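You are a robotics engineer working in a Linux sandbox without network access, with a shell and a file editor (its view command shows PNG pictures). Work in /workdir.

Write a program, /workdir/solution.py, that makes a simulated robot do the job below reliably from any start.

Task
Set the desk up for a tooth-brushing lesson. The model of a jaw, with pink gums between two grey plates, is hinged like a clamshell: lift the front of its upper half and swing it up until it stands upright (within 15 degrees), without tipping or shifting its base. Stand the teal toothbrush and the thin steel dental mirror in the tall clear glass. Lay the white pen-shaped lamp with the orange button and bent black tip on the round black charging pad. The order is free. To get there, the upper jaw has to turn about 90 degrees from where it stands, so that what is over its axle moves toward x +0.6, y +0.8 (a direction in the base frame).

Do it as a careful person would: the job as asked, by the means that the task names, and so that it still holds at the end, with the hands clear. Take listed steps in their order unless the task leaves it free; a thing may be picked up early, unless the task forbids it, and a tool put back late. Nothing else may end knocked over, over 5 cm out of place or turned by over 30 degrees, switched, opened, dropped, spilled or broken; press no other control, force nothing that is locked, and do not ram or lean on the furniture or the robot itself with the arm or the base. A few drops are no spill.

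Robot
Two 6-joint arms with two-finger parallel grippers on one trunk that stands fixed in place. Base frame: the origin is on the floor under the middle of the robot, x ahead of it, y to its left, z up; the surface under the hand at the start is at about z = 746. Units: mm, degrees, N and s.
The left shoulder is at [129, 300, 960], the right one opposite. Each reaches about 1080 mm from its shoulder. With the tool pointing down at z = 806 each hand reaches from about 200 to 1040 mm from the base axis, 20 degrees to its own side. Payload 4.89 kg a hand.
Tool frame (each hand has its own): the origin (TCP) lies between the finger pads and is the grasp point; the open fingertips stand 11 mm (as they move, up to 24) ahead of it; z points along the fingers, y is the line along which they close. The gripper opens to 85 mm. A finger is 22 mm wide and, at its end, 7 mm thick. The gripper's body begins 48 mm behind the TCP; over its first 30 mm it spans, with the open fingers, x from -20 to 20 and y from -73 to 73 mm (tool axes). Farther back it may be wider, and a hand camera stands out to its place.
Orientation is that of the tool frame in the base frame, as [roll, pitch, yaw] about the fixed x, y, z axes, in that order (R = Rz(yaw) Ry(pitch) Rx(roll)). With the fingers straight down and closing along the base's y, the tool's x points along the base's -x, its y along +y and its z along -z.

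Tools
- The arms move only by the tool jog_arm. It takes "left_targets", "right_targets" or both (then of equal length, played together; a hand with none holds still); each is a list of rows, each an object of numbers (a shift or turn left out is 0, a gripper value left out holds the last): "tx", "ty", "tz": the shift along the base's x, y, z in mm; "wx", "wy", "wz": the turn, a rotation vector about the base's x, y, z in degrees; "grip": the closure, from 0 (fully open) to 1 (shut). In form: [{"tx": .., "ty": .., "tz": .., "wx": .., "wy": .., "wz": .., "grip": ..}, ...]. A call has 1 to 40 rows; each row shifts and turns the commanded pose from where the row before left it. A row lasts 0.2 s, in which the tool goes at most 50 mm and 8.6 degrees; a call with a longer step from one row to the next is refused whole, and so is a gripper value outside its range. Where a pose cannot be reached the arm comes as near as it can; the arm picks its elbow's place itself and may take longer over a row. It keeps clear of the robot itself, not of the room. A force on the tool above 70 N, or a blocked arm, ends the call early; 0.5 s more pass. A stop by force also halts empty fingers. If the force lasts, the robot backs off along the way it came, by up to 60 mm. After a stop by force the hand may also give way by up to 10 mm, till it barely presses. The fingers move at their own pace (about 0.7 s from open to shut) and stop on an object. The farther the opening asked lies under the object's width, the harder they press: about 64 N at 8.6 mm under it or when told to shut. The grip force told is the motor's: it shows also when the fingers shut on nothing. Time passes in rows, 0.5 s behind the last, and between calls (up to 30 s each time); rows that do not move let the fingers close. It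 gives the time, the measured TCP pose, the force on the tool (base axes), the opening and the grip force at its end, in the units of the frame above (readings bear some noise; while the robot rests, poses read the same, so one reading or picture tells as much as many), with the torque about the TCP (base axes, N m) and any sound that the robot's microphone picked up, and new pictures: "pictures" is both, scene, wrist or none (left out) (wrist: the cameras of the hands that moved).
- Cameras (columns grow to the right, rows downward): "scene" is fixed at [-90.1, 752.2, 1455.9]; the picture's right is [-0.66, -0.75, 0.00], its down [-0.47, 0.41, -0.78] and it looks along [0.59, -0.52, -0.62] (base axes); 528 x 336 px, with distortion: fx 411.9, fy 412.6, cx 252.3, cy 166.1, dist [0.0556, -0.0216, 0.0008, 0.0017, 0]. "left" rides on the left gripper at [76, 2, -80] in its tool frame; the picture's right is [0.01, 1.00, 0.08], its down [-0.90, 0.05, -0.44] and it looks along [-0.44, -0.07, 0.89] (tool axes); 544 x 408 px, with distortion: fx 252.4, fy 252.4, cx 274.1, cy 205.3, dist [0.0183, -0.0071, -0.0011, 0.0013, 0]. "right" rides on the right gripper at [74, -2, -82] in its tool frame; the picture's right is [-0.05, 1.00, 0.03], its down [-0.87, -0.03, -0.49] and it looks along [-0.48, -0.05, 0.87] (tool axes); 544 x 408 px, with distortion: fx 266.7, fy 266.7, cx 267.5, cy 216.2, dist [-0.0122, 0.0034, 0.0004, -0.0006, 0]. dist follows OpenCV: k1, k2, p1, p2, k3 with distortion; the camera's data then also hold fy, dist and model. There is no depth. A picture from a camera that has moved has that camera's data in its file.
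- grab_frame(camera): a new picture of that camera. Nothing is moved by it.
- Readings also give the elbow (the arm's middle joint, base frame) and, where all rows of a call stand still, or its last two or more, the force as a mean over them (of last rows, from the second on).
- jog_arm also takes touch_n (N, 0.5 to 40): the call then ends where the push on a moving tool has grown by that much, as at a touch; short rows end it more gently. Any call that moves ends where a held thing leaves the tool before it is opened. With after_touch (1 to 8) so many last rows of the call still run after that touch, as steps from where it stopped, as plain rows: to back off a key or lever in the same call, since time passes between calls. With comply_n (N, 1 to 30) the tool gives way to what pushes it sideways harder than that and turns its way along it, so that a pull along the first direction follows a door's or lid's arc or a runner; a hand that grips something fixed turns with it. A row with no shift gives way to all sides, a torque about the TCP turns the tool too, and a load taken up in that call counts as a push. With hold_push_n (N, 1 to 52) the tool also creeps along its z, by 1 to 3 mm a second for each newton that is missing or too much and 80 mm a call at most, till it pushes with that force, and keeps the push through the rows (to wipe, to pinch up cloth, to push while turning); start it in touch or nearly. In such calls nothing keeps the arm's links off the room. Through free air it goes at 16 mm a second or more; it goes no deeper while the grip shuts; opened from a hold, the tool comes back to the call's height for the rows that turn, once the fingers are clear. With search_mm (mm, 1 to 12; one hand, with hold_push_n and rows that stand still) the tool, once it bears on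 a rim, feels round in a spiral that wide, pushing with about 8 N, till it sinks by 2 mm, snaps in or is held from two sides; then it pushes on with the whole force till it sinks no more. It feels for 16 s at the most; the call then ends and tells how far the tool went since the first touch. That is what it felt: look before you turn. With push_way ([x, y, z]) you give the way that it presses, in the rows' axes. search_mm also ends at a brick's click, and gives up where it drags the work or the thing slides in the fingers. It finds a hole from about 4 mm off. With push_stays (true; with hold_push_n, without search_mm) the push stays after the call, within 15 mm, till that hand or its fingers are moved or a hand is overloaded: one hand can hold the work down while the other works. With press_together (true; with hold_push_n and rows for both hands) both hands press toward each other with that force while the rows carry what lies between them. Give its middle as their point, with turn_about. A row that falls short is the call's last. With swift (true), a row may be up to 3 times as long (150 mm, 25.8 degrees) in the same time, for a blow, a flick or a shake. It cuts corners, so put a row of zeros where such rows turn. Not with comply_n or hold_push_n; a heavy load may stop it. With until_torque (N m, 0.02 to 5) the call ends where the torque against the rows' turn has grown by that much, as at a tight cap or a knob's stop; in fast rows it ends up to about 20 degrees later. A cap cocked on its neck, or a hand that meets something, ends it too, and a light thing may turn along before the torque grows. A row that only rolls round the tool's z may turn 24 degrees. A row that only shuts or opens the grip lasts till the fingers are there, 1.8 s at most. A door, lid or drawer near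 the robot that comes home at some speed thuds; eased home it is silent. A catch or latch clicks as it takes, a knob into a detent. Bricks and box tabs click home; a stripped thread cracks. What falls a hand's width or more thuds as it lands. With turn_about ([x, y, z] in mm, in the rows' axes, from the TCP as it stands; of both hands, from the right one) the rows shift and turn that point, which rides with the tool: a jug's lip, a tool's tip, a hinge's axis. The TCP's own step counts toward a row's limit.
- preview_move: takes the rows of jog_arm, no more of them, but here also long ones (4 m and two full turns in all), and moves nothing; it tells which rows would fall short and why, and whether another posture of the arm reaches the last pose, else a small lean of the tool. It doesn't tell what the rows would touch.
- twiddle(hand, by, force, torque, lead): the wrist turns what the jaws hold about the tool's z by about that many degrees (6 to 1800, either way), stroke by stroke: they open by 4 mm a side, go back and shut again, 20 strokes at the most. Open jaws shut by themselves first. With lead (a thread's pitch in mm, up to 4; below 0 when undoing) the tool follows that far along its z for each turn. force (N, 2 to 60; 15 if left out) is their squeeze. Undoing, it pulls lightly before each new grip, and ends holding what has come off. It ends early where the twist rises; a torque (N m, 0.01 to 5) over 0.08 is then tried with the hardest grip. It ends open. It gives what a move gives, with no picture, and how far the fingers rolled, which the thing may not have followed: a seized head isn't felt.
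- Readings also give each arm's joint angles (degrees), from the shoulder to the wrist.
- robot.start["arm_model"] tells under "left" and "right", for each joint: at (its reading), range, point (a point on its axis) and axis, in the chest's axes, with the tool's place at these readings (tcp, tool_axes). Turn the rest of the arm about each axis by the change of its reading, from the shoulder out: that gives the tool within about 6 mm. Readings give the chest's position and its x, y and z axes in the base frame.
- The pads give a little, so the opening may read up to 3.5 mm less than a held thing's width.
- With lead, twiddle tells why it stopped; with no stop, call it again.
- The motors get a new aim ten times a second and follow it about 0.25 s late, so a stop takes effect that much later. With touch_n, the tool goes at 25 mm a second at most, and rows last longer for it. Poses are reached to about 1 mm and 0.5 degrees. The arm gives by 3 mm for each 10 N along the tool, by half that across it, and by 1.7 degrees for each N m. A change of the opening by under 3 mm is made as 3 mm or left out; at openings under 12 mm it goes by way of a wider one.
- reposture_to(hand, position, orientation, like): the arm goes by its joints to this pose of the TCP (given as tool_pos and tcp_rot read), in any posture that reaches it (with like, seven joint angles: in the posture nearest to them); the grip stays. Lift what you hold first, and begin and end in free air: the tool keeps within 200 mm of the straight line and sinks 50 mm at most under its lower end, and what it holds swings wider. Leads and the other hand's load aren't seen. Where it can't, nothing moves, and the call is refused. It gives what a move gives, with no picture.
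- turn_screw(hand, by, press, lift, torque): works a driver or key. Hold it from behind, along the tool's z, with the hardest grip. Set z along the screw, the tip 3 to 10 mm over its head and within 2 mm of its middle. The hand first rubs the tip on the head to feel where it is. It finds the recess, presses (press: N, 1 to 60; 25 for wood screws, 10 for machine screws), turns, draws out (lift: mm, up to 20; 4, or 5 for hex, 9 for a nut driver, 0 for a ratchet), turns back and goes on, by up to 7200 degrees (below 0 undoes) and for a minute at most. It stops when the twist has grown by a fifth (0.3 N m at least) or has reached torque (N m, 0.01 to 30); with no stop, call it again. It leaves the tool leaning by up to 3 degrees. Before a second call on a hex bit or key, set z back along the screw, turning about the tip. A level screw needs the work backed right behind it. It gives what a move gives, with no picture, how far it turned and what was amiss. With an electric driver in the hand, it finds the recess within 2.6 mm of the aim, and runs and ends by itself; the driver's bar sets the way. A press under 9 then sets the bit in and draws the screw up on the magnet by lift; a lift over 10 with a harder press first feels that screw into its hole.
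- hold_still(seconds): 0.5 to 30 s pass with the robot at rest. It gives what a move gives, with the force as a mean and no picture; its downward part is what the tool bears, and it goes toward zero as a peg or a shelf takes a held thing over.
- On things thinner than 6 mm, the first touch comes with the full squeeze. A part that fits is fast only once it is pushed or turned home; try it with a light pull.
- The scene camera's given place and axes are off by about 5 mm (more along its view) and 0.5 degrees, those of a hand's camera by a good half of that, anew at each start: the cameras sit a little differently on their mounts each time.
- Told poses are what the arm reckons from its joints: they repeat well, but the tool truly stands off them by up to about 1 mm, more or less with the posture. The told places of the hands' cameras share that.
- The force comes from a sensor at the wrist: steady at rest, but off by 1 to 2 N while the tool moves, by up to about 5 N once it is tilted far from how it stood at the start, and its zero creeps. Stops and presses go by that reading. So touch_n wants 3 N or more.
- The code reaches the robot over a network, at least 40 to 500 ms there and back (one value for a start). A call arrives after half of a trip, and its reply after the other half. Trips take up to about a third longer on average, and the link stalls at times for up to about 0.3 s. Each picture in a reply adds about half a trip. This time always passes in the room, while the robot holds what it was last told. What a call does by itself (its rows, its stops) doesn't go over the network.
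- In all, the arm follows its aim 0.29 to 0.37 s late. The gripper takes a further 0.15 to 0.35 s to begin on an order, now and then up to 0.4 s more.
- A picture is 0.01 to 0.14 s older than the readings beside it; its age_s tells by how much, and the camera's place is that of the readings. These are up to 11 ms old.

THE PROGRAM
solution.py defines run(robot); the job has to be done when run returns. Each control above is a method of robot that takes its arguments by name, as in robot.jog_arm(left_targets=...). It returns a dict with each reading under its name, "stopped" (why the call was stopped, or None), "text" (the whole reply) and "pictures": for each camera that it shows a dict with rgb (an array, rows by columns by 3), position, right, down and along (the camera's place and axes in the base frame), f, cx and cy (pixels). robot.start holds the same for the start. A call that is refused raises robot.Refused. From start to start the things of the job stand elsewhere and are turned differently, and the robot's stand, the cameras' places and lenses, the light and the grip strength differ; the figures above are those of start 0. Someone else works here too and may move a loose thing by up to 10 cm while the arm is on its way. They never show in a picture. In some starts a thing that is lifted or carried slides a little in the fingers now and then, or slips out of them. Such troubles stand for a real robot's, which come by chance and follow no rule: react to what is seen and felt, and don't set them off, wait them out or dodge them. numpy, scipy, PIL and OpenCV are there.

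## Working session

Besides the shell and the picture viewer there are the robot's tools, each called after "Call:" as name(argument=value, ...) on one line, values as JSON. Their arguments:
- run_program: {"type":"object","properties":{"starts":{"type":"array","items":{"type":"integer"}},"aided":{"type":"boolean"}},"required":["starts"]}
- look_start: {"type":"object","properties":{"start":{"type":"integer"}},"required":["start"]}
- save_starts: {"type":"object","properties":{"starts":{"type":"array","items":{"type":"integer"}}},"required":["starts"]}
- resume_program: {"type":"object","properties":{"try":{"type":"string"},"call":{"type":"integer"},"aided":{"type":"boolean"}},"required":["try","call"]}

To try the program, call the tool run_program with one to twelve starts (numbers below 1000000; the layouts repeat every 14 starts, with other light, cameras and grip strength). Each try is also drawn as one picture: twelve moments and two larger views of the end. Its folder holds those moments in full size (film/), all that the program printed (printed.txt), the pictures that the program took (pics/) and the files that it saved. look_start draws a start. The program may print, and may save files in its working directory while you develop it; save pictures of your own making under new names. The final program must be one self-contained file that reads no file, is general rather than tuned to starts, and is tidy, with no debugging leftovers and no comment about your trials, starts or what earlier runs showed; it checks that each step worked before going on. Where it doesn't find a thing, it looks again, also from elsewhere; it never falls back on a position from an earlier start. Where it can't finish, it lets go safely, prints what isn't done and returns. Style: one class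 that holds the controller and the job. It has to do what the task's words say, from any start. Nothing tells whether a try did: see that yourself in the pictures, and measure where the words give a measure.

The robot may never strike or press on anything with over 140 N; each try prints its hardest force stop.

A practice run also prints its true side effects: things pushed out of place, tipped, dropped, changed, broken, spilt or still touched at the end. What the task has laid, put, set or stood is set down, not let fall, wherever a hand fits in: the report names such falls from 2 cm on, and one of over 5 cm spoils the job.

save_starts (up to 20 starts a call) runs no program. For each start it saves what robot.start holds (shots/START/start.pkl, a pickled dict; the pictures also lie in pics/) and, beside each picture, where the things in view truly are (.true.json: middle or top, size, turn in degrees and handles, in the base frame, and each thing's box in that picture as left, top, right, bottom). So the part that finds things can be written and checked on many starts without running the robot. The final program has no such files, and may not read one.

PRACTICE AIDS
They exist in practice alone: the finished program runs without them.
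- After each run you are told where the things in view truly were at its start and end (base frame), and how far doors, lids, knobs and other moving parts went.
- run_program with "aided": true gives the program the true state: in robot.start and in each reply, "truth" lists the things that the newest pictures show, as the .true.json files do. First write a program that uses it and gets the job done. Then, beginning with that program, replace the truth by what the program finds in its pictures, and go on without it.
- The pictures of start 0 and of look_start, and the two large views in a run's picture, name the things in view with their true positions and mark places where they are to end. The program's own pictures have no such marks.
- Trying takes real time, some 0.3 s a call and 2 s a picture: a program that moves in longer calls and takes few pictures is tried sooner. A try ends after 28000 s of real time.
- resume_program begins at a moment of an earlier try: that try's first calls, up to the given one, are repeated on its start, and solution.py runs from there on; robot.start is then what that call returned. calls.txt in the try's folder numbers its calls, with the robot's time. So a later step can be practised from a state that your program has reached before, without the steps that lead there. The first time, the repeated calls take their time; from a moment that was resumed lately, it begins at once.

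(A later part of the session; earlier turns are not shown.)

```bash
cd /workdir; cat dev/p2_vision.py
```

```text
# ---------------------------------------------------------------- outlines
# An outline is rows of: point (3), tangent (3), bulge, kind (2), side. Seen from above, the thing
# lies left of the tangent. A bulge moves the point sideways as seen, onto the silhouette of a round
# body. Some edges show only on the side near the camera (side 1) or only on the far side (-1).

# Kinds of edge: the tint is higher or lower inside than outside, there is any edge, or there is none.
HIGHER, LOWER, ANY, NONE = (0.3, 0.7), (0.3, -0.7), (1.0, 0.0), (-1.0, 0.0)


def line(start, end, count, kind, bulge=0.0, side=0):
    start, end = np.array(start, float), np.array(end, float)
    return np.column_stack([np.linspace(start, end, count), np.tile(unit(end - start), (count, 1)),
                            np.broadcast_to(bulge, count), np.tile((*kind, side), (count, 1))])


def tube(start, end, radii, count, kind):
    radii = np.linspace(*np.broadcast_to(radii, 2), count)
    return np.vstack([line(start, end, count, kind, radii), line(end, start, count, kind, radii[::-1])])


def ring(middle, radii, count, kind, bulge=0.0, side=0, degrees=(0, 360)):
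    angle = np.radians(np.linspace(*degrees, 2 * count + 1)[1::2])
    outward = np.column_stack([np.cos(angle), np.sin(angle), 0 * angle])
    return np.column_stack([middle + radii * outward, unit(radii * np.cross(EZ, outward)),
                            np.tile((bulge, *kind, side), (count, 1))])


def plate(x_range, half_width, z, spacing, kind, bulge=0.0, side=0):
    corners = np.array([(x, y * half_width, z) for x, y in zip(np.repeat(x_range, 2), (1, -1, -1, 1))])
    return np.vstack([line(corner + 3 * unit(run), corner + run - 3 * unit(run),
                           int(np.linalg.norm(run) / spacing), kind, bulge, side)
                      for corner, run in zip(corners, np.roll(corners, -1, axis=0) - corners)])


def butt(x, half_width, count, kind, bulge):
    """The end of a long thing: its rear end, or with a half width below 0 its front end."""
    return line((x, half_width, 0), (x, -half_width, 0), count, kind, bulge)


def appearance(level, tint, enough, *parts):
    """How a thing looks: the height of its main outline in its own frame, the weights of log red,
    green and blue that set it off, the agreement at which it counts as seen, and its outline."""
    outline = np.vstack(parts)
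    middle = (outline[:, :3].min(axis=0) + outline[:, :3].max(axis=0)) / 2
    return Record(level=level, tint=tint, enough=enough, outline=outline, middle=middle)


ROUND_THINGS = ("glass", "pad")
UPPER_JAW = (plate((-90.8, 6.6), 27.5, 8.6, 5, HIGHER, 1.8), ring(KNOB, 8.5, 30, ANY, 2))
LOWER_JAW = (plate((-90.6, 7), 40.7, -39.6, 6, HIGHER, 2, side=1),
             ring((-31.5, 0, -32), (52, 35, 0), 36, LOWER, side=1, degrees=(95, 265)))
BRUSH_HANDLE = (tube((5, 0, 0), (115, 0, 0), 6, 22, HIGHER), butt(2, 3, 7, HIGHER, 2),
                tube((124, 0, -3), (150, 0, -3), 2.7, 9, HIGHER), tube((-14, 0, 0), (-4, 0, 0), 6, 3, NONE))
LOOKS = {
    "desk": appearance(0, (0, 0.5, 0), 0, line((DESK_FRONT, 800, 0), (DESK_FRONT, -400, 0), 120, HIGHER)),
    "pad": appearance(PAD_HEIGHT, (-1.2, 0, 0.7), 0.5, ring(10 * EZ, PAD_RADIUS, 90, HIGHER)),
    "tray": appearance(13, (0, 0, 0), 0.45, plate((-59, 59), 99, 13, 6, ANY)),
    "jaw": appearance(8.6, (-0.8, 0, 1), 0.45, *UPPER_JAW, *LOWER_JAW),
    "upper jaw": appearance(8.6, (-0.8, 0, 1), 0.3, *UPPER_JAW),
    "lower jaw": appearance(-39.6, (-0.8, 0, 1), 0.35, *LOWER_JAW),
    "glass": appearance(
        GLASS_HEIGHT, (-1.6, 0, 1.6), 0.36,
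        tube((0, 0, 6), (0, 0, 134), (GLASS_FOOT_RADIUS, GLASS_RIM_RADIUS), 16, HIGHER),
        ring(GLASS_HEIGHT * EZ, GLASS_RIM_RADIUS, 60, HIGHER, side=-1),
        ring(EZ, GLASS_FOOT_RADIUS, 24, HIGHER, side=1)),
    "lamp": appearance(
        0, (-0.2, 0, 0.7), 0.5,
        tube((-57, 0, 1), (57, 0, 1), 12.3, 20, HIGHER), butt(-60, 6, 6, HIGHER, 5), butt(60, -6, 6, HIGHER, 5),
        ring((35, 0, 12.4), 6.7, 12, LOWER), tube((70, 0, 0), (112, 0, 0), 3.8, 9, LOWER)),
    "toothbrush": appearance(0, (-0.6, 0.6, 0), 0.45, *BRUSH_HANDLE, plate((157, 178), 4.8, 9, 3.5, ANY)),
    "held toothbrush": appearance(
        0, (-0.6, 0.6, 0), 0.3, *BRUSH_HANDLE, line((0, 0, -3), (0, 0, 3), 7, ANY),
        line((179, 0, -4), (179, 0, 8), 6, ANY), butt(179, -4, 5, ANY, 0)),
    "mirror": appearance(
        0, (0, 0.3, 0.3), 0.42,
        tube((2, 0, 0), (106, 0, 0), 3.3, 22, HIGHER), butt(1, 2, 5, HIGHER, 1),
        tube((110, 0, 0), (127, 0, 0), 1.5, 4, HIGHER), ring((140, 0, -1), 10.2, 28, ANY),
        *(tube((x, 0, 0), (x + 12, 0, 0), 3.3, 3, NONE) for x in (-17, 134, 155))),
    "held mirror": appearance(
        0, (0, 0, 0), 0.2,
        tube((2, 0, 0), (106, 0, 0), 3.4, 22, ANY), butt(0, 2, 5, ANY, 0), line((0, 0, -2), (0, 0, 2), 5, ANY),
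        tube((110, 0, 0), (127, 0, 0), 1.5, 6, ANY), ring((140, 0, -1), 10.3, 20, ANY),
        tube((-16, 0, 0), (-4, 0, 0), 3.4, 4, NONE)),
}


# ---------------------------------------------------------------- pictures

def camera_pose(picture):
    pose = shift(*picture["position"])
    pose[:3, :3] = np.column_stack([picture["right"], picture["down"], picture["along"]])
    return pose


def make_view(camera, picture, correction, robot_balls):
    """A picture made ready for use: undistorted, in log colours, with the robot masked out."""
    lens = np.array([[picture["f"], 0, picture["cx"]], [0, picture.get("fy", picture["f"]), picture["cy"]],
                     [0, 0, 1]])
    rgb = np.asarray(picture["rgb"], np.float32)
    maps = cv2.initUndistortRectifyMap(lens, np.array(picture.get("dist", np.zeros(5)), float), None, lens,
                                       rgb.shape[1::-1], cv2.CV_32FC1)
    rgb = cv2.remap(rgb, *maps, cv2.INTER_CUBIC, borderMode=cv2.BORDER_REPLICATE)
    told = camera_pose(picture)
    view = Record(camera=camera, lens=lens, told=told, pose=told @ correction, fields={},
                  colour=np.log(np.maximum(rgb, 0) + 10), clear=np.zeros(rgb.shape[:2], np.float32))
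    view.clear[3:-3, 3:-3] = 1
    rim = ring(np.zeros(3), 1, 12, ANY)[:, :3]
    for *middle, radius in robot_balls:
        disc = carry(frame(middle, middle - view.pose[:3, 3], view.pose[:3, 0]), radius * rim)
        pixels = project(view, disc)
        if pixels.min() > -3000 and np.linalg.norm(middle - view.pose[:3, 3]) > radius + 20:
            cv2.fillConvexPoly(view.clear, pixels.astype(np.int32), 0)
    return view


def project(view, points):
    local = (points - view.pose[:3, 3]) @ (view.pose[:3, :3] @ view.lens.T)
    return np.where(local[..., 2:] > 15, local[..., :2] / np.maximum(local[..., 2:], 15), -1e4)


def on_level(pose, lens, pixels, height):
    """Where the rays through these pixels meet a level plane."""
    rays = np.column_stack([pixels, np.ones(len(pixels))]) @ inverse(lens).T @ pose[:3, :3].T
    return pose[:3, 3] + rays * (height - pose[2, 3]) / rays[:, 2:]


def sample(image, pixels):
    return cv2.remap(image, pixels.astype(np.float32), None, cv2.INTER_LINEAR)


def edge_field(colour, tint):
    """Per pixel: the edge's direction, doubled, and the tint's slope, each at most 1 long."""
    smooth = cv2.GaussianBlur(colour, (0, 0), 0.7)
    dx, dy = cv2.Sobel(smooth, -1, 1, 0, scale=1 / 8), cv2.Sobel(smooth, -1, 0, 1, scale=1 / 8)
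    xx, yy, xy = (dx * dx).mean(axis=2), (dy * dy).mean(axis=2), (dx * dy).mean(axis=2)
    edge = np.dstack([xx - yy, 2 * xy]) / (xx + yy + 0.04 ** 2)[..., None]
    slope = np.dstack([dx @ np.float32(tint), dy @ np.float32(tint)])
    return np.dstack([edge, slope / np.sqrt(np.sum(slope ** 2, axis=2, keepdims=True) + 0.04 ** 2)])


def edge_weights(inward, outline):
    """What an edge field is multiplied with to tell how well it agrees with an outline."""
    x, y, plain, signed = inward[..., 0], inward[..., 1], outline[:, 7], outline[:, 8]
    return np.stack([plain * (x * x - y * y), plain * 2 * x * y, signed * x, signed * y], axis=-1)


def agreement(views, name, poses, blur=0.0):
    """For each pose, how well the pictures show the thing's outline there: 0 not at all, 1 fully."""
    look = LOOKS[name]
    bulge, side = look.outline[:, 6], look.outline[:, 9]
    points = carry(poses, look.outline[:, :3])
    tangents = look.outline[:, 3:6] @ np.swapaxes(poses[:, :3, :3], 1, 2)
    total = most = 0
    for view in views:
        if (look.tint, blur) not in view.fields:
            field = edge_field(view.colour, look.tint) * view.clear[..., None]
            view.fields[look.tint, blur] = cv2.GaussianBlur(field, (0, 0), blur) if blur else field
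        sight = points - view.pose[:3, 3]
        across = np.cross(sight, tangents)
        span = np.linalg.norm(across, axis=2)
        edge = points + across * (bulge / np.sqrt(np.maximum(span ** 2 - bulge ** 2, 1)))[..., None]
        share = span / np.linalg.norm(sight, axis=2) * (side * across[..., 2] <= 0)
        pixels = project(view, edge)
        inward = unit(project(view, edge + tangents) - pixels)[..., ::-1] * (1, -1)
        found = sample(view.fields[look.tint, blur], pixels) * edge_weights(inward, look.outline)
        total = total + np.sum(share * found.sum(axis=2), axis=1)
        most = most + np.sum(share * (0.4 + 0.6 * sample(view.clear, pixels)), axis=1)
    return total / (most + 1)


def displaced(pose, changes, pivot):
    """The pose after each of the changes (shift, rotation vector in degrees) in the pivot's frame."""
    moves = np.tile(np.eye(4), (len(changes), 1, 1))
    moves[:, :3, :3] = Rotation.from_rotvec(changes[:, 3:], degrees=True).as_matrix()
    moves[:, :3, 3] = changes[:, :3]
    return pivot @ moves @ inverse(pivot) @ pose


def fit(views, name, pose, reach, step, pivot=None):
    """The pose within reach (x, y, z and three turns, in the pivot's frame) that suits the pictures best."""
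    if pivot is None:
        pivot = pose @ shift(*LOOKS[name].middle)
    reach = np.array(reach, float)
    step = np.where(reach > 0, step, 0.0)
    grid = np.array(list(product(*[np.arange(-(r // s), r // s + 1) * s if r else [0.0]
                                   for r, s in zip(reach, step)])))
    nudges = np.array(list(product(*[(0, -s, s) if s else [0.0] for s in step])))

    def scores(changes, blur):
        found = [agreement(views, name, displaced(pose, part, pivot), blur)
                 for part in np.array_split(changes, len(changes) // 1500 + 1)]
        return np.concatenate(found) - np.any(np.abs(changes) > reach + step, axis=1)

    coarse, results = scores(grid, 1.5), []
    for _ in range(3):
        change = grid[np.argmax(coarse)]
        coarse[np.all(np.abs(grid - change) <= 1.5 * step, axis=1)] = -1
        for size in (0.6, 0.6, 0.4, 0.4, 0.25, 0.15, 0.1):
            fine = scores(change + size * nudges, 0.0)
            change = change + size * nudges[np.argmax(fine)]
        results.append((fine.max(), change))
    score, change = max(results, key=lambda result: result[0])
    return Record(pose=displaced(pose, change[None], pivot)[0], score=score)


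def level_grid(origin, low, high, pitch):
    """Points (rows along y, columns along x) that cover a rectangle of a frame's xy plane."""
    x, y = np.meshgrid(np.arange(low[0], high[0], pitch), np.arange(low[1], high[1], pitch))
    return np.dstack([x, y, 0 * x]) @ origin[:3, :3].T + origin[:3, 3]


def search(views, name, origin, low, high, pitch, yaws, count):
    """The likeliest poses of a thing whose frame lies in a rectangle of the origin's xy plane."""
    look = LOOKS[name]
    grid = level_grid(origin @ shift(z=look.level), low, high, pitch)
    field = seen = 0
    for view in views:
        pixels = project(view, grid)
        clear = cv2.erode(sample(view.clear, pixels), np.ones((5, 5)))[..., None]
        field, seen = field + clear * edge_field(sample(view.colour, pixels), look.tint), seen + clear
    field = cv2.GaussianBlur(field / (seen + 0.5), (0, 0), 0.8)
    middle = look.middle * (1, 1, 0)
    inward = np.cross(EZ, look.outline[:, 3:6])
    points = look.outline[:, :3] - middle - look.outline[:, 6:7] * inward
    border = int(np.abs(points[:, :2]).max() / pitch)
    size = [fft.next_fast_len(length + border, True) for length in field.shape[:2]]
    spectrum = fft.rfft2(np.moveaxis(field, 2, 0), size)
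    best, best_yaw = np.full((2,) + field.shape[:2], -np.inf)
    for yaw in yaws:
        spin = turn(EZ, yaw)
        x, y = np.rint(carry(spin, points)[:, :2] / pitch).astype(int).T
        kernel = np.zeros(size + [4], np.float32)
        np.add.at(kernel, (-y, -x), edge_weights(carry(spin, inward), look.outline))
        match = fft.irfft2(np.sum(spectrum * fft.rfft2(np.moveaxis(kernel, 2, 0)), axis=0), size)
        match = match[:best.shape[0], :best.shape[1]]
        best_yaw[match > best] = yaw
        best = np.maximum(best, match)
    peaks = np.argwhere(best == ndimage.maximum_filter(best, int(14 / pitch)))
    peaks = peaks[np.argsort(-best[tuple(peaks.T)])[:count]]
    return [flat_pose(*grid[row, column] - look.level * EZ, yaw_of(origin) + best_yaw[row, column])
            @ shift(*-middle) for row, column in peaks]


def settle(views, name, pose):
    """The best fit for a resting thing that is within a few mm of the given pose."""
    return fit(views, name, pose, (6, 4, 3, 0, 0, 0 if name in ROUND_THINGS else 3), (2, 2, 3, 0, 0, 1))


def find(views, name, origin, low, high):
    """The fits, best first, for a thing that rests in a rectangle of the origin's xy plane."""
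    guesses = search(views, name, origin, low, high, 2.0, [0] if name in ROUND_THINGS else range(0, 360, 2), 40)
    order = np.argsort(-agreement(views, name, np.array(guesses), 1.5))
    found = [settle(views, name, guesses[index]) for index in order[:4]]
    if name not in ROUND_THINGS:
        half_turn = flat_pose(2 * LOOKS[name].middle[0], 0, 0, 180)
        slides = np.array([way @ shift(along) for way in (np.eye(4), half_turn) for along in range(-100, 101, 2)])
        found = [settle(views, name, first.pose @ slides[np.argmax(agreement(views, name, first.pose @ slides))])
                 for first in found]
    return sorted(found, key=lambda result: -result.score)


def find_capsules(views, desk):
    """The middles of the small purple things that lie about on the desk."""
    grid = level_grid(desk @ shift(z=7), *WORK_AREA, 3.0)
    purple = seen = 0
    for view in views:
        pixels = project(view, grid)
        red, green, blue = np.moveaxis(sample(view.colour, pixels), 2, 0)
        clear = sample(view.clear, pixels)
        purple, seen = purple + clear * (blue > green + 0.05) * (red > green + 0.1), seen + clear
    labels, count = ndimage.label(ndimage.binary_opening(purple > 0.4 * seen + 0.1))
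    return [grid[labels == label].mean(axis=0) for label in range(1, count + 1)]


def wood_grain(view, grid):
    """The view's fine texture on a grid of the desk's top, and where it shows bare wood."""
    pixels = project(view, grid)
    colour, clear = sample(view.colour, pixels), sample(view.clear, pixels) > 0.99
    soft = cv2.GaussianBlur(colour, (0, 0), 1.5)
    hue = soft[..., :2] - soft[..., 1:]
    usual = np.median(hue[clear], axis=0) if clear.any() else 0
    grey = colour.mean(axis=2)
    grain = cv2.GaussianBlur(grey, (0, 0), 0.8) - cv2.GaussianBlur(grey, (0, 0), 3.5)
    return np.clip(grain, -0.06, 0.06), clear & (np.linalg.norm(hue - usual, axis=2) < 0.13)


def grain_matches(first, second, slack):
    """Patches of wood seen in two views: where each lies in both, and how firmly in each direction."""
    (one, one_bare), (two, two_bare) = first, second
    half = 16
    bare = cv2.blur((one_bare & two_bare).astype(np.float32), (2 * half + 6,) * 2) > 0.97
    edge = half + slack
    for row, column in product(range(edge, one.shape[0] - edge, 20), range(edge, one.shape[1] - edge, 20)):
        if not bare[row, column]:
            continue
        match = cv2.matchTemplate(two[row - edge:row + edge + 1, column - edge:column + edge + 1],
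                                  one[row - half:row + half + 1, column - half:column + half + 1],
                                  cv2.TM_CCOEFF_NORMED)
        y, x = np.unravel_index(np.argmax(match), match.shape)
        if match[y, x] < 0.6 or not (0 < x < 2 * slack and 0 < y < 2 * slack):
            continue
        near = match[y - 1:y + 2, x - 1:x + 2].astype(float)
        twist = (near[0, 2] + near[2, 0] - near[0, 0] - near[2, 2]) / 4
        curve = np.array([[near[1] @ (-1, 2, -1), twist], [twist, near[:, 1] @ (-1, 2, -1)]])
        if np.linalg.eigvalsh(curve)[0] > 0.004:
            offset = np.linalg.solve(curve, [near[1] @ (-0.5, 0, 0.5), near[:, 1] @ (-0.5, 0, 0.5)])
            yield (column, row), offset + (column + x - slack, row + y - slack), np.linalg.cholesky(curve)


def calibrate(views, desk):
    """Finds the desk's height and how the hand cameras truly sit, by making the grain of all views agree."""
    def corrections(values):
        return dict(zip(HANDS, displaced(np.eye(4), values[1:].reshape(2, 6), np.eye(4))))

    def misfit(values):
        fixes, errors = corrections(values), []
        for pair, pixels, firmness in pairs:
            one, two = (on_level(view.told @ fixes[view.camera], view.lens, seen, desk[2, 3] + values[0])
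                        for view, seen in zip(pair, pixels))
            errors.append(np.einsum("ni,nij->nj", (one - two) @ desk[:3, :2], firmness).ravel())
        return np.concatenate(errors + [0.3 * values / ([20] + 2 * [3, 3, 4, 0.3, 0.3, 0.3])])

    values, low, pitch = np.zeros(13), np.array([DESK_FRONT - 15, -170]), 1.25
    for slack, tolerance in ((14, 0.5), (4, 0.15)):
        top = shift(z=values[0]) @ desk
        grid = level_grid(top, low, (330, 840), pitch)
        grains, pairs = [wood_grain(view, grid) for view in views], []
        for i, k in combinations(range(len(views)), 2):
            matches = list(grain_matches(grains[i], grains[k], slack))
            if matches:
                *cells, firmness = map(np.array, zip(*matches))
                pixels = [project(view, carry(top, np.pad(low + pitch * cell, ((0, 0), (0, 1)))))
                          for view, cell in zip((views[i], views[k]), cells)]
                pairs.append(((views[i], views[k]), pixels, firmness))
        for loss in ("soft_l1", "cauchy"):
            values = optimize.least_squares(misfit, values, loss=loss, f_scale=tolerance).x
        for view in views:
            view.pose = view.told @ corrections(values)[view.camera]
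    return Record(desk=shift(z=values[0]) @ desk, corrections=corrections(values),
                  support=np.sum(np.abs(misfit(values)) < 0.3) // 2)


def desk_frame(views, pad):
    """The desk's frame, from the middle of the charging pad and the desk's front edge."""
    facing = flat_pose(*pad, np.degrees(np.arctan2(pad[1], pad[0])))
    edge = fit(views, "desk", facing, (8, 0, 0, 0, 0, 65), (4, 0, 0, 0, 0, 1), pivot=facing)
    return flat_pose(*pad, yaw_of(edge.pose))


def find_pad(views, height):
    """The best fit for the charging pad in any one view, on a top of about the given height."""
    return max((fit([view], "pad", guess, (6, 6, 12, 0, 0, 0), (3, 3, 6, 0, 0, 0)) for view in views
                for guess in search([view], "pad", shift(z=height), (150, -1100), (1250, 1100), 3.0, [0], 2)),
               key=lambda found: found.score)
```

```bash
cd /workdir; sed -n 1,480p dev/p3_job.py
```

```text
# ---------------------------------------------------------------- the job

class Lesson:
    """Drives the robot through the job. A step that fails raises RuntimeError and is tried anew."""

    def __init__(self, robot):
        self.robot = robot
        self.reading = robot.start
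        chest = np.array(robot.start["chest position"])
        self.arms = {hand: Record(base=chest + robot.start["arm_model"][hand]["point"][0], side=side)
                     for hand, side in zip(HANDS, (-1, 1))}
        self.mounts = {hand: inverse(self.pose(hand)) @ camera_pose(robot.start["pictures"][hand])
                       for hand in HANDS}
        self.corrections = {camera: np.eye(4) for camera in HANDS + ("scene",)}
        self.desk = None
        self.places = {}
        self.capsules = []
        self.jaw_angle = 0.0
        self.in_glass = {}
        self.loads = dict.fromkeys(HANDS)
        self.setbacks = 0
        self.chance = np.random.default_rng(0)

    # ------------------------------------------------------------ moving

    def pose(self, hand):
        pose = shift(*self.reading[hand + "_tool_pos"])
        pose[:3, :3] = Rotation.from_euler("xyz", self.reading[hand + "_tcp_rot"], degrees=True).as_matrix()
        return pose

    def opening(self, hand):
        return self.reading[hand + "_grip_width"]

    def jog(self, hand, rows, **options):
        """Plays rows on one hand and tells why they were stopped, if they were."""
        for first in range(0, len(rows), MOST_ROWS):
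            self.reading = self.robot.jog_arm(**{hand + "_targets": rows[first:first + MOST_ROWS]}, **options)
            if self.reading["stopped"]:
                return self.reading["stopped"]
        return None

    def follow(self, hand, path, **options):
        """Moves along a path and makes sure that the hand arrived."""
        stopped = self.jog(hand, rows_of(path) + [REST], **options)
        mm, degrees = gap_between(self.pose(hand), path[-1])
        if stopped or mm > 10 or degrees > 4:
            raise RuntimeError(stopped or f"the {hand} hand fell {mm:.0f} mm short")

    def move(self, hand, goal, mm=15.0):
        """Moves straight to a pose near by, and takes out what error is left."""
        self.follow(hand, straight(self.pose(hand), goal, mm, 3.0))
        if gap_between(self.pose(hand), goal)[0] > 0.8:
            self.follow(hand, straight(self.pose(hand), goal, mm, 3.0))

    def feel(self, hand, goal, mm=1.0, force=3.0):
        """Creeps toward a pose and tells whether it was stopped on the way."""
        return bool(self.jog(hand, rows_of(straight(self.pose(hand), goal, mm, 1.0)) + [REST], touch_n=force))

    def set_fingers(self, hand, opening):
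        self.jog(hand, [{"grip": float(np.clip(1 - opening / FULL_OPENING, 0, 1))}, REST])

    def let_go(self, hand, opening, way_out):
        """Opens the fingers a little, backs off to a pose, and opens them wide."""
        self.set_fingers(hand, opening)
        self.loads[hand] = None
        self.follow(hand, straight(self.pose(hand), way_out, 8.0, 3.0))
        self.set_fingers(hand, FULL_OPENING)

    # ------------------------------------------------------------ planning

    def obstacles(self, ignore=()):
        found = [(name, block(self.desk, *corners)) for name, corners in KEEP_OUT.items()]
        found += [("trunk", block(np.eye(4), *corners)) for corners in TRUNK]
        found += [("capsule", block(shift(*spot), (0, 0, -7), (0, 0, 7), 18)) for spot in self.capsules]
        if "glass" not in self.places:
            found.append(("glass", block(self.desk, (*WORK_AREA[0], 0), (*WORK_AREA[1], FILLED_HEIGHT))))
        for name, pose in self.places.items():
            found += [(name, part) for part in blocks_of(name, pose, self.jaw_angle, self.in_glass)]
        return [obstacle for name, obstacle in found if name not in ignore]

    def tool_balls(self, hand, opening=None, load=None):
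        balls = gripper_balls(self.opening(hand) if opening is None else opening)
        load = load or self.loads[hand]
        return np.vstack([balls, rod_balls(load.name, load.pose)]) if load else balls

    def room(self, hand, poses, opening=None, ignore=(), load=None):
        """For each pose, the arm's least distance from the furniture and things; -inf out of reach."""
        reached = posture(self.arms[hand], poses).reached
        result = np.full(len(poses), -np.inf)
        if reached.any():
            middles, radii = arm_balls(self.arms[hand], poses[reached], self.tool_balls(hand, opening, load))
            result[reached] = np.min([(distance_to(obstacle, middles) - radii).min(axis=1)
                                      for obstacle in self.obstacles(ignore)], axis=0)
        return result

    def arms_apart(self, hand, poses):
        """For each pose of a hand, its arm's least distance from the other arm as that stands."""
        other = OTHER[hand]
        return least_gaps(arm_balls(self.arms[hand], poses, self.tool_balls(hand)),
                          arm_balls(self.arms[other], self.pose(other)[None], self.tool_balls(other)))

    def rank(self, options, wanted, least, **how):
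        """The options (cost, hand, poses) that leave at least so much room, cheapest first.
        Room short of that wanted costs extra, and after setbacks chance gives other options a turn."""
        ranked = []
        for hand in HANDS:
            mine = [option for option in options if option.hand == hand]
            if mine:
                rooms = self.room(hand, np.concatenate([option.poses for option in mine]), **how)
                for option, room in zip(mine, rooms.reshape(len(mine), -1).min(axis=1)):
                    if room > least:
                        option.cost += 100 * max(1 - room / wanted, 0) ** 2 + 8 * self.setbacks * self.chance.random()
                        ranked.append(option)
        return sorted(ranked, key=lambda option: option.cost)

    def route(self, hand, goal):
        """A short path to a pose that keeps well clear of everything and that the arm can follow, or None."""
        arm, start = self.arms[hand], self.pose(hand)
        pace = (36.0, 6.5) if self.loads[hand] else (48.0, 8.3)
        ends = np.array([start, goal])
        if self.arms_apart(hand, ends)[1] < 5:
            return None
        margin = min(self.room(hand, ends).min() - 2, 15.0) if posture(arm, ends).reached.all() else 0.0
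        apart = min(self.arms_apart(hand, ends).min() - 2, 25.0)
        lowest = min(start[2, 3], goal[2, 3])
        for pull, erect in ((0, False), (100, False), (-80, False), (0, True), (150, True), (250, False)):
            ways = []
            for rise in (None, 0, 45, 90, 140, 200, 280, 380):
                stops = [start, goal]
                for end in ends if rise is not None else ():
                    via = shift(*pull * unit(arm.base - end[:3, 3])[:2], max(lowest + rise - end[2, 3], 0)) @ end
                    stops.insert(-1, frame(via[:3, 3], -EZ, arm.base - via[:3, 3]) if erect else via)
                legs = [sweep(arm, a, b, *pace)[1:] for a, b in zip(stops, stops[1:])
                        if b is goal or not np.allclose(a, b)]
                path = np.concatenate([start[None]] + legs)
                room = self.room(hand, path[1:])
                if room.min() > margin:
                    ways.append((np.sum(1 + (np.maximum(50 - room, 0) / 15) ** 2), path))
            for _, path in sorted(ways, key=lambda way: way[0]):
                if self.arms_apart(hand, path).min() > apart and self.in_reach(hand, path):
                    return path
        return None

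    def in_reach(self, hand, path):
        """Asks the robot whether it can follow a path from where it stands."""
        few = path[np.unique(np.linspace(0, len(path) - 1, MOST_ROWS + 1).astype(int))]
        return "fall short" not in self.robot.preview_move(**{hand + "_targets": rows_of(few)})["text"]

    def approach(self, plans):
        """Takes a hand to the first pose of the best plan that it can get to, and returns that plan.
        The other hand makes way unless it holds something."""
        for plan in plans[:4] + plans[4:100:8]:
            hand, other = plan.hand, OTHER[plan.hand]
            crowded = not self.loads[other] and self.arms_apart(hand, plan.poses).min() < 60
            path = None if crowded else self.route(hand, plan.poses[0])
            if path is None and not self.loads[other]:
                self.park(other, plan.poses)
                if self.arms_apart(hand, plan.poses).min() > 20:
                    path = self.route(hand, plan.poses[0])
            if path is not None:
                self.follow(hand, path)
                return plan
        raise RuntimeError("there is no room or reach for the hand")

    def park(self, hand, other_poses=None):
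        """Takes a hand up and out to its own side, clear of where the other hand is or will be."""
        arm, other = self.arms[hand], OTHER[hand]
        other_poses = self.pose(other)[None] if other_poses is None else other_poses
        theirs = arm_balls(self.arms[other], other_poses, self.tool_balls(other))
        options = []
        for out, aside, up in product((380, 300, 200), (-150, -40, 60, 180, 300), (190, 280)):
            goal = frame(arm.base + (out, -arm.side * aside, up), -EZ, self.pose(hand)[:3, 0])
            gap = least_gaps(arm_balls(arm, goal[None], self.tool_balls(hand)), theirs).min()
            cost = 0.1 * np.linalg.norm(goal[:3, 3] - self.pose(hand)[:3, 3]) + max(250 - gap, 0)
            options += [Record(cost=cost, hand=hand, poses=goal[None]),
                        Record(cost=cost + 10, hand=hand, poses=frame(goal[:3, 3], -EZ, -EX)[None])]
        for plan in self.rank(options, 70, 25)[:8]:
            if gap_between(self.pose(hand), plan.poses[0])[0] < 10:
                return
            path = self.route(hand, plan.poses[0])
            if path is not None:
                self.follow(hand, path)
                return

    # ------------------------------------------------------------ looking

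    def snap(self, camera):
        picture = self.robot.grab_frame(camera=camera)["pictures"][camera]
        arms = [arm_balls(self.arms[hand], self.pose(hand)[None], gripper_balls(self.opening(hand)))
                for hand in HANDS]
        balls = np.vstack([np.column_stack([middles[0], radii]) for middles, radii in arms])
        return make_view(camera, picture, self.corrections[camera], balls)

    def look(self, target, distance, ways, tops=(), hands=HANDS):
        """Pictures a target from about one of the given directions, with one of tops at the picture's top."""
        options = []
        for hand, way in product(hands, ways):
            now, mount = self.pose(hand), self.mounts[hand]
            aim = inverse(frame(mount[:3, 3], mount[:3, :3] @ (0, -0.2, 1), EX))
            facing = frame(target, -way, np.array([0.6, 0.7, 0.1]))
            for lean, around in [(0, 0), *product((12, 25, 40, 55), range(0, 360, 45))]:
                leaning = facing @ turn(turn(EZ, around)[:3, 0], lean)
                for roll, scale in product(range(0, 360, 30), (1, 1.35, 1.8, 2.4)):
                    camera = leaning @ flat_pose(0, 0, -scale * distance, roll)
                    pose = camera @ aim
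                    cost = lean + 40 * (scale - 1) + 25 * min((1 - camera[:3, 0] @ top for top in tops), default=0) \
                        + 2 * (3 - np.trace(pose[:3, :3].T @ now[:3, :3])) \
                        + 0.02 * np.linalg.norm(pose[:3, 3] - now[:3, 3]) + 30 * bool(self.loads[hand])
                    options.append(Record(cost=cost, hand=hand, poses=pose[None]))
        plans = [plan for plan in self.rank(options, 50, 20)[:400]
                 if not self.loads[OTHER[plan.hand]] or self.arms_apart(plan.hand, plan.poses)[0] > 35]
        return self.snap(self.approach(plans).hand)

    def overview(self):
        """Pictures of the whole work area by both hands, each leaning three ways."""
        views, axes = [], self.desk[:3, :3]
        for hand, stops in zip(HANDS, ((640, 420, 520), (130, 180, 330))):
            for y, way, top in zip(stops, ((-0.3, 0, 1), (0, 0.3, 1), (0, -0.3, 1)), (-EX, -EY, EY)):
                views.append(self.look(carry(self.desk, [(0, y, 0)])[0], 380, [axes @ way], [axes @ top], [hand]))
        return views

    def survey(self):
        """Finds the desk, learns how the hand cameras sit, and notes where everything lies."""
        views = [self.snap(camera) for camera in self.corrections]
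        pad = find_pad(views, USUAL_DESK_HEIGHT)
        if pad.score < 0.78:
            for hand in HANDS:
                self.move(hand, self.pose(hand) @ turn(EZ, (-1) ** self.setbacks * 45 * (self.setbacks + 1)))
            raise RuntimeError("the charging pad is not to be seen")
        self.desk = desk_frame(views, pad.pose[:3, 3])
        self.desk[2, 3] = USUAL_DESK_HEIGHT
        self.places = {}
        views = views[:2] + self.overview()
        fitted = calibrate(views, self.desk)
        if fitted.support < 100:
            raise RuntimeError("the pictures of the desk do not agree")
        self.corrections.update(fitted.corrections)
        pad = fit(views, "pad", fitted.desk, (40, 40, 0, 0, 0, 0), 2.0)
        self.desk = self.places["pad"] = desk_frame(views, pad.pose[:3, 3])
        self.capsules = find_capsules(views, self.desk)
        for name in ("tray", "glass", "jaw", *LONG_THINGS):
            found = find(views, name, self.level_of(name), *WORK_AREA)[0]
            if found.score > 0.6 * LOOKS[name].enough:
                self.places[name] = found.pose
        if "glass" not in self.places:
            self.locate("glass")

    def level_of(self, name):
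        """The desk's frame, raised to about where a resting thing's own frame lies."""
        height = LONG_THINGS[name].axis_height + 2 if name in LONG_THINGS else HINGE_HEIGHT * (name == "jaw")
        return self.desk @ shift(z=height)

    def floor_under(self, point):
        """The height of what a thing would lie on at this point."""
        if np.linalg.norm((point - self.places["pad"][:3, 3])[:2]) < PAD_RADIUS:
            return self.desk[2, 3] + PAD_HEIGHT
        if "tray" in self.places and np.all(np.abs(carry(inverse(self.places["tray"]), [point])[0, :2]) < TRAY_HALF):
            return self.desk[2, 3] + TRAY_FLOOR
        return self.desk[2, 3]

    def inspect(self, name, guess):
        """Looks for a thing around a guessed pose, from both sides. Returns the views that show it, if any do."""
        look = "lower jaw" if name == "jaw" and self.jaw_angle > 5 else name
        for _ in range(2):
            middle, across = carry(guess, [LOOKS[name].middle])[0], guess[:3, 1]
            slant = 0.3 if name in LONG_THINGS else 0.6
            views = [self.look(middle, 260 if name in ROUND_THINGS else 220, [EZ + side * slant * across],
                               [across, -across] if name in LONG_THINGS else []) for side in (1, -1)]
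            level = self.level_of(name)
            if name in LONG_THINGS:
                level[2, 3] += self.floor_under(middle) - self.desk[2, 3] - 2
            around = carry(inverse(self.desk), [middle])[0, :2]
            found = max(settle(views, look, guess), find(views, look, level, around - 230, around + 230)[0],
                        key=lambda result: result.score)
            if found.score > LOOKS[look].enough and gap_between(guess, found.pose)[0] < 45:
                self.places[name] = found.pose
                return views
            if found.score > 0.6 * LOOKS[look].enough:
                guess = found.pose
        return []

    def locate(self, name):
        """Looks for a thing where it was last seen, then all over the desk. Returns the views that show it."""
        views = self.inspect(name, self.places[name]) if name in self.places else []
        if not views:
            if name != "pad":
                self.places.pop(name, None)
            for guess in find(self.overview(), name, self.level_of(name), *WORK_AREA)[:2]:
                views = views or self.inspect(name, guess.pose)
        if not views:
            raise RuntimeError(f"the {name} is not to be seen")
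        return views

    def confirm(self, name, views):
        """Makes sure that a thing still is where it was, and returns its pose as these views show it."""
        found = settle(views, name, self.places[name])
        if found.score < 0.85 * LOOKS[name].enough:
            raise RuntimeError(f"the {name} is no longer where it was")
        return found.pose

    # ------------------------------------------------------------ picking and placing

    def holder_of(self, name):
        return next((hand for hand, load in self.loads.items() if load and load.name == name), None)

    def holds(self, hand, name):
        """Whether the fingers stand as far apart as they do on that thing."""
        least, most = LONG_THINGS[name].widths
        return least < self.opening(hand) < most

    def check_load(self, hand):
        if not self.holds(hand, self.loads[hand].name):
            raise RuntimeError(f"the {self.loads[hand].name} has left the fingers")

    def plan_pick(self, name):
        """Ways to take a lying thing across its body, with the fingertips down on what it lies on."""
        thing, place, plans = LONG_THINGS[name], self.places[name], []
        over_pad = frame(self.places["pad"][:3, 3] + 60 * EZ, -EZ, -self.desk[:3, 0])
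        for opening in thing.openings:
            options = []
            for (order, along), flip, pitch, lean in product(
                    enumerate(thing.grips), (0, 180), both_signs(0, 12, 22, 30, 38, 45), both_signs(*thing.leans)):
                spot = place @ shift(along)
                spot[2, 3] = self.floor_under(spot[:3, 3]) + FINGER_HALF_WIDTH * np.sin(np.radians(abs(pitch))) \
                    + (opening / 2 + 7) * np.sin(np.radians(abs(lean)))
                grasp = spot @ turn(EX, 180 + lean) @ turn(EY, pitch) @ flat_pose(0.2 * pitch, 0, -FINGERTIP, flip)
                poses = np.array([shift(z=45) @ grasp, shift(z=20) @ grasp, grasp] + [over_pad] * (name == "lamp"))
                cost = 3 * order + 0.5 * abs(pitch) + 20 * abs(lean) / thing.radius + thing.openings[0] - opening
                options += [Record(cost=cost + 0.03 * np.linalg.norm(poses[-1, :3, 3] - self.arms[hand].base)
                                   - 2 * grasp[:3, 0] @ self.pose(hand)[:3, 0],
                                   hand=hand, poses=poses, grasp=grasp, lean=lean, opening=opening) for hand in HANDS]
            plans += self.rank(options, 5 + thing.radius, 0.5, opening=opening, ignore=(name, "desk", "pad"))
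        return sorted(plans, key=lambda plan: plan.cost)

    def pick(self, name):
        """Picks a lying thing up, and returns the hand that holds it."""
        self.locate(name)
        plan = self.approach(self.plan_pick(name))
        hand, place = plan.hand, self.confirm(name, [self.snap(plan.hand)])
        grasp = place @ inverse(self.places[name]) @ plan.grasp
        grasp[2, 3] = plan.grasp[2, 3]
        self.set_fingers(hand, plan.opening)
        self.move(hand, shift(z=28) @ grasp)
        if not self.feel(hand, shift(z=5) @ grasp, 3.0, 4.0):
            self.feel(hand, shift(z=-7) @ grasp)
        if self.pose(hand)[2, 3] > grasp[2, 3] + 2 + LONG_THINGS[name].radius:
            self.let_go(hand, plan.opening, plan.poses[0])
            raise RuntimeError(f"the fingers met something beside the {name}")
        self.set_fingers(hand, 0)
        if not self.holds(hand, name):
            self.let_go(hand, plan.opening, plan.poses[0])
            raise RuntimeError(f"the fingers missed the {name}")
        held = inverse(self.pose(hand)) @ place @ turn(EX, plan.lean / 2)
        held[1, 3] = 0
        self.loads[hand] = Record(name=name, pose=held, by_head=False)
        del self.places[name]
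        self.follow(hand, straight(self.pose(hand), shift(z=45) @ self.pose(hand), 10.0))
        self.check_load(hand)
        return hand

    def set_down(self, hand, places):
        """Lays what a hand holds down at the best of some places (cost, pose), feeling for the ground."""
        load = self.loads[hand]
        options = [Record(cost=cost, hand=hand, place=place,
                          poses=np.array([shift(z=32) @ place, place]) @ inverse(load.pose)) for cost, place in places]
        lifted = self.rank(options, 40, 3, opening=self.opening(hand) + 16, ignore=("pad", "desk"))
        plan = self.approach([plan for plan in lifted[:150] if self.room(hand, plan.poses[:1])[0] > 22])
        self.check_load(hand)
        if not self.feel(hand, shift(z=6) @ plan.poses[1], 2.5):
            self.feel(hand, shift(z=-10) @ plan.poses[1])
        self.check_load(hand)
        self.places[load.name] = flat_pose(*plan.place[:3, 3], yaw_of(plan.place))
        self.let_go(hand, self.opening(hand) + 16, shift(z=60) @ self.pose(hand))

    def lamp_on_pad(self):
        weight = carry(self.places["lamp"], [18 * EX])[0]
        return np.linalg.norm((weight - self.places["pad"][:3, 3])[:2]) < 30

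    def lay_lamp(self):
        hand = self.holder_of("lamp") or self.pick("lamp")
        now = yaw_of(self.pose(hand) @ self.loads[hand].pose)
        on_pad = shift(-18, 0, PAD_HEIGHT + LONG_THINGS["lamp"].axis_height)
        self.set_down(hand, [(0.1 * abs(spin), flat_pose(*self.places["pad"][:3, 3], now + spin) @ on_pad)
                             for spin in range(-180, 180, 15)])
        views = self.locate("lamp")
        if settle(views, "pad", self.places["pad"]).score < LOOKS["pad"].enough:
            self.locate("pad")
        if not self.lamp_on_pad():
            raise RuntimeError("the lamp does not lie on the pad")

    # ------------------------------------------------------------ the jaw

    def measure_jaw(self):
        """Finds where the jaw stands and how far it is open."""
        views = self.locate("jaw")
        hinge = self.places["jaw"]
        upper = fit(views, "upper jaw", hinge @ turn(EY, 48), (0, 0, 0, 0, 48, 0), 1.0, pivot=hinge)
        swing = inverse(hinge) @ upper.pose
        self.jaw_angle = max(np.degrees(np.arctan2(swing[0, 2], swing[0, 0])), 0.0)

    def plan_swing(self):
        """Ways to hold the knob and take it round the hinge till the upper jaw is upright."""
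        jaw, options = self.places["jaw"], []
        for hand, flip, slant in product(HANDS, (0, 180), range(10, 101, 6)):
            hold = shift(*KNOB) @ turn(EY, 180 - slant) @ flat_pose(0, 0, -11, flip)
            poses = [jaw @ turn(EY, angle) @ hold for angle in np.linspace(self.jaw_angle, UPRIGHT, 37)]
            poses = np.array([poses[0] @ shift(z=-48), *poses, poses[-1] @ shift(z=-48)])
            if np.abs(np.diff(posture(self.arms[hand], poses).roll)).max() < 90:
                cost = 0.5 * max(abs(slant - self.jaw_angle) + 8, abs(slant - UPRIGHT)) \
                    + 0.01 * np.linalg.norm(poses[0, :3, 3] - self.pose(hand)[:3, 3])
                options.append(Record(cost=cost, hand=hand, poses=poses))
        return self.rank(options, 25, 3, opening=KNOB_OPENING, ignore=("jaw",))

    def open_jaw(self):
        self.measure_jaw()
        if self.jaw_angle > UPRIGHT - 9:
            return
        plan = self.approach(self.plan_swing())
        hand = plan.hand
        if self.jaw_angle < 5:
            self.confirm("jaw", [self.snap(hand)])
        self.set_fingers(hand, KNOB_OPENING)
        if not self.feel(hand, plan.poses[1], 5.0, 5.0):
            self.move(hand, plan.poses[1])
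            self.set_fingers(hand, KNOB_WIDTH - 8)
        if abs(self.opening(hand) - KNOB_WIDTH) > 4:
            self.let_go(hand, KNOB_OPENING, plan.poses[0])
            raise RuntimeError("the fingers missed the jaw's knob")
        self.jog(hand, rows_of(plan.poses[1:-1]) + [REST], touch_n=30.0)
        self.jaw_angle += gap_between(plan.poses[1], self.pose(hand))[1]
        self.let_go(hand, KNOB_OPENING, self.pose(hand) @ shift(z=-48))
        self.measure_jaw()
        if self.jaw_angle < UPRIGHT - 9:
            raise RuntimeError(f"the jaw is open by only {self.jaw_angle:.0f} degrees")

    # ------------------------------------------------------------ the mirror and the toothbrush

    def measure_load(self, hand):
        """Finds how a rod sits in the fingers, with the other hand looking from the side. Returns the views."""
        load, tool = self.loads[hand], self.pose(hand)
        name, rod = "held " + load.name, tool @ load.pose
        target = carry(rod, [(30 if load.by_head else 85) * EX])[0]
        side = self.look(target, 210, [unit(way * tool[:3, 1] + 0.35 * EZ) for way in (1, -1)], hands=[OTHER[hand]])
        views = [side, self.snap(hand)]
        self.check_load(hand)
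        found = fit([side], name, rod, (12, 0, 12, 0, 24, 0), (3, 0, 3, 0, 1.5, 0), pivot=tool @ shift(z=16))
        found = fit(views, name, found.pose, (1, 1, 1, 6 * load.by_head, 1, 0), 1.2, pivot=tool @ shift(z=16))
        if found.score < LOOKS[name].enough:
            raise RuntimeError(f"the {load.name} is not to be seen in the fingers")
        load.pose = inverse(tool) @ found.pose
        return views

    def head_holds(self, name):
        """Tool poses, in a rod's frame, that hold its head from beyond its end."""
        thing = LONG_THINGS[name]
        origin = (thing.ends[1] - thing.head_depth + FINGERTIP) * EX
        return [frame(origin, -EX, EZ) @ turn(EZ, roll) for roll in thing.head_rolls]

    def side_holds(self, giver):
        """Tool poses, in a held rod's frame, that hold its handle beside the giver's fingers."""
        taken = carry(inverse(self.loads[giver].pose), [(FINGERTIP - 4) * EZ])[0, 0]
        along = taken + 48 if taken < 55 else min(taken - 42, 65)
        return [shift(along) @ turn(EX, around) @ flat_pose(0, 0, -12, flip)
                for around, flip in product((0, 90, 180, 270), (0, 180))]

    def free_space(self, spots):
        """How far these points are from the things on the desk and from its edge, seen from above."""
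        local = carry(inverse(self.desk), spots)
        below = spots - np.outer(local[:, 2] - 10, EZ)
        return np.min([local[:, 0] - DESK_FRONT]
                      + [distance_to(obstacle, below) for obstacle in self.obstacles(("desk",))], axis=0)

    def plan_handover(self, giver, holds):
        """Places where the giver can hold its rod out, each with the hold that the other hand takes there."""
        taker, load = OTHER[giver], self.loads[giver]
        middle = np.mean(LONG_THINGS[load.name].ends)
        toward = unit(self.arms[taker].base - self.arms[giver].base)
        attitudes = []
        for around, tilt, roll in product(both_signs(0, 25, 50), (45, 60, 30, 80), (0, 90, 180, 270)):
            tool = turn(EZ, around) @ frame((0, 0, 0), -EZ, toward) @ turn(EY, tilt) @ turn(EZ, roll)
```

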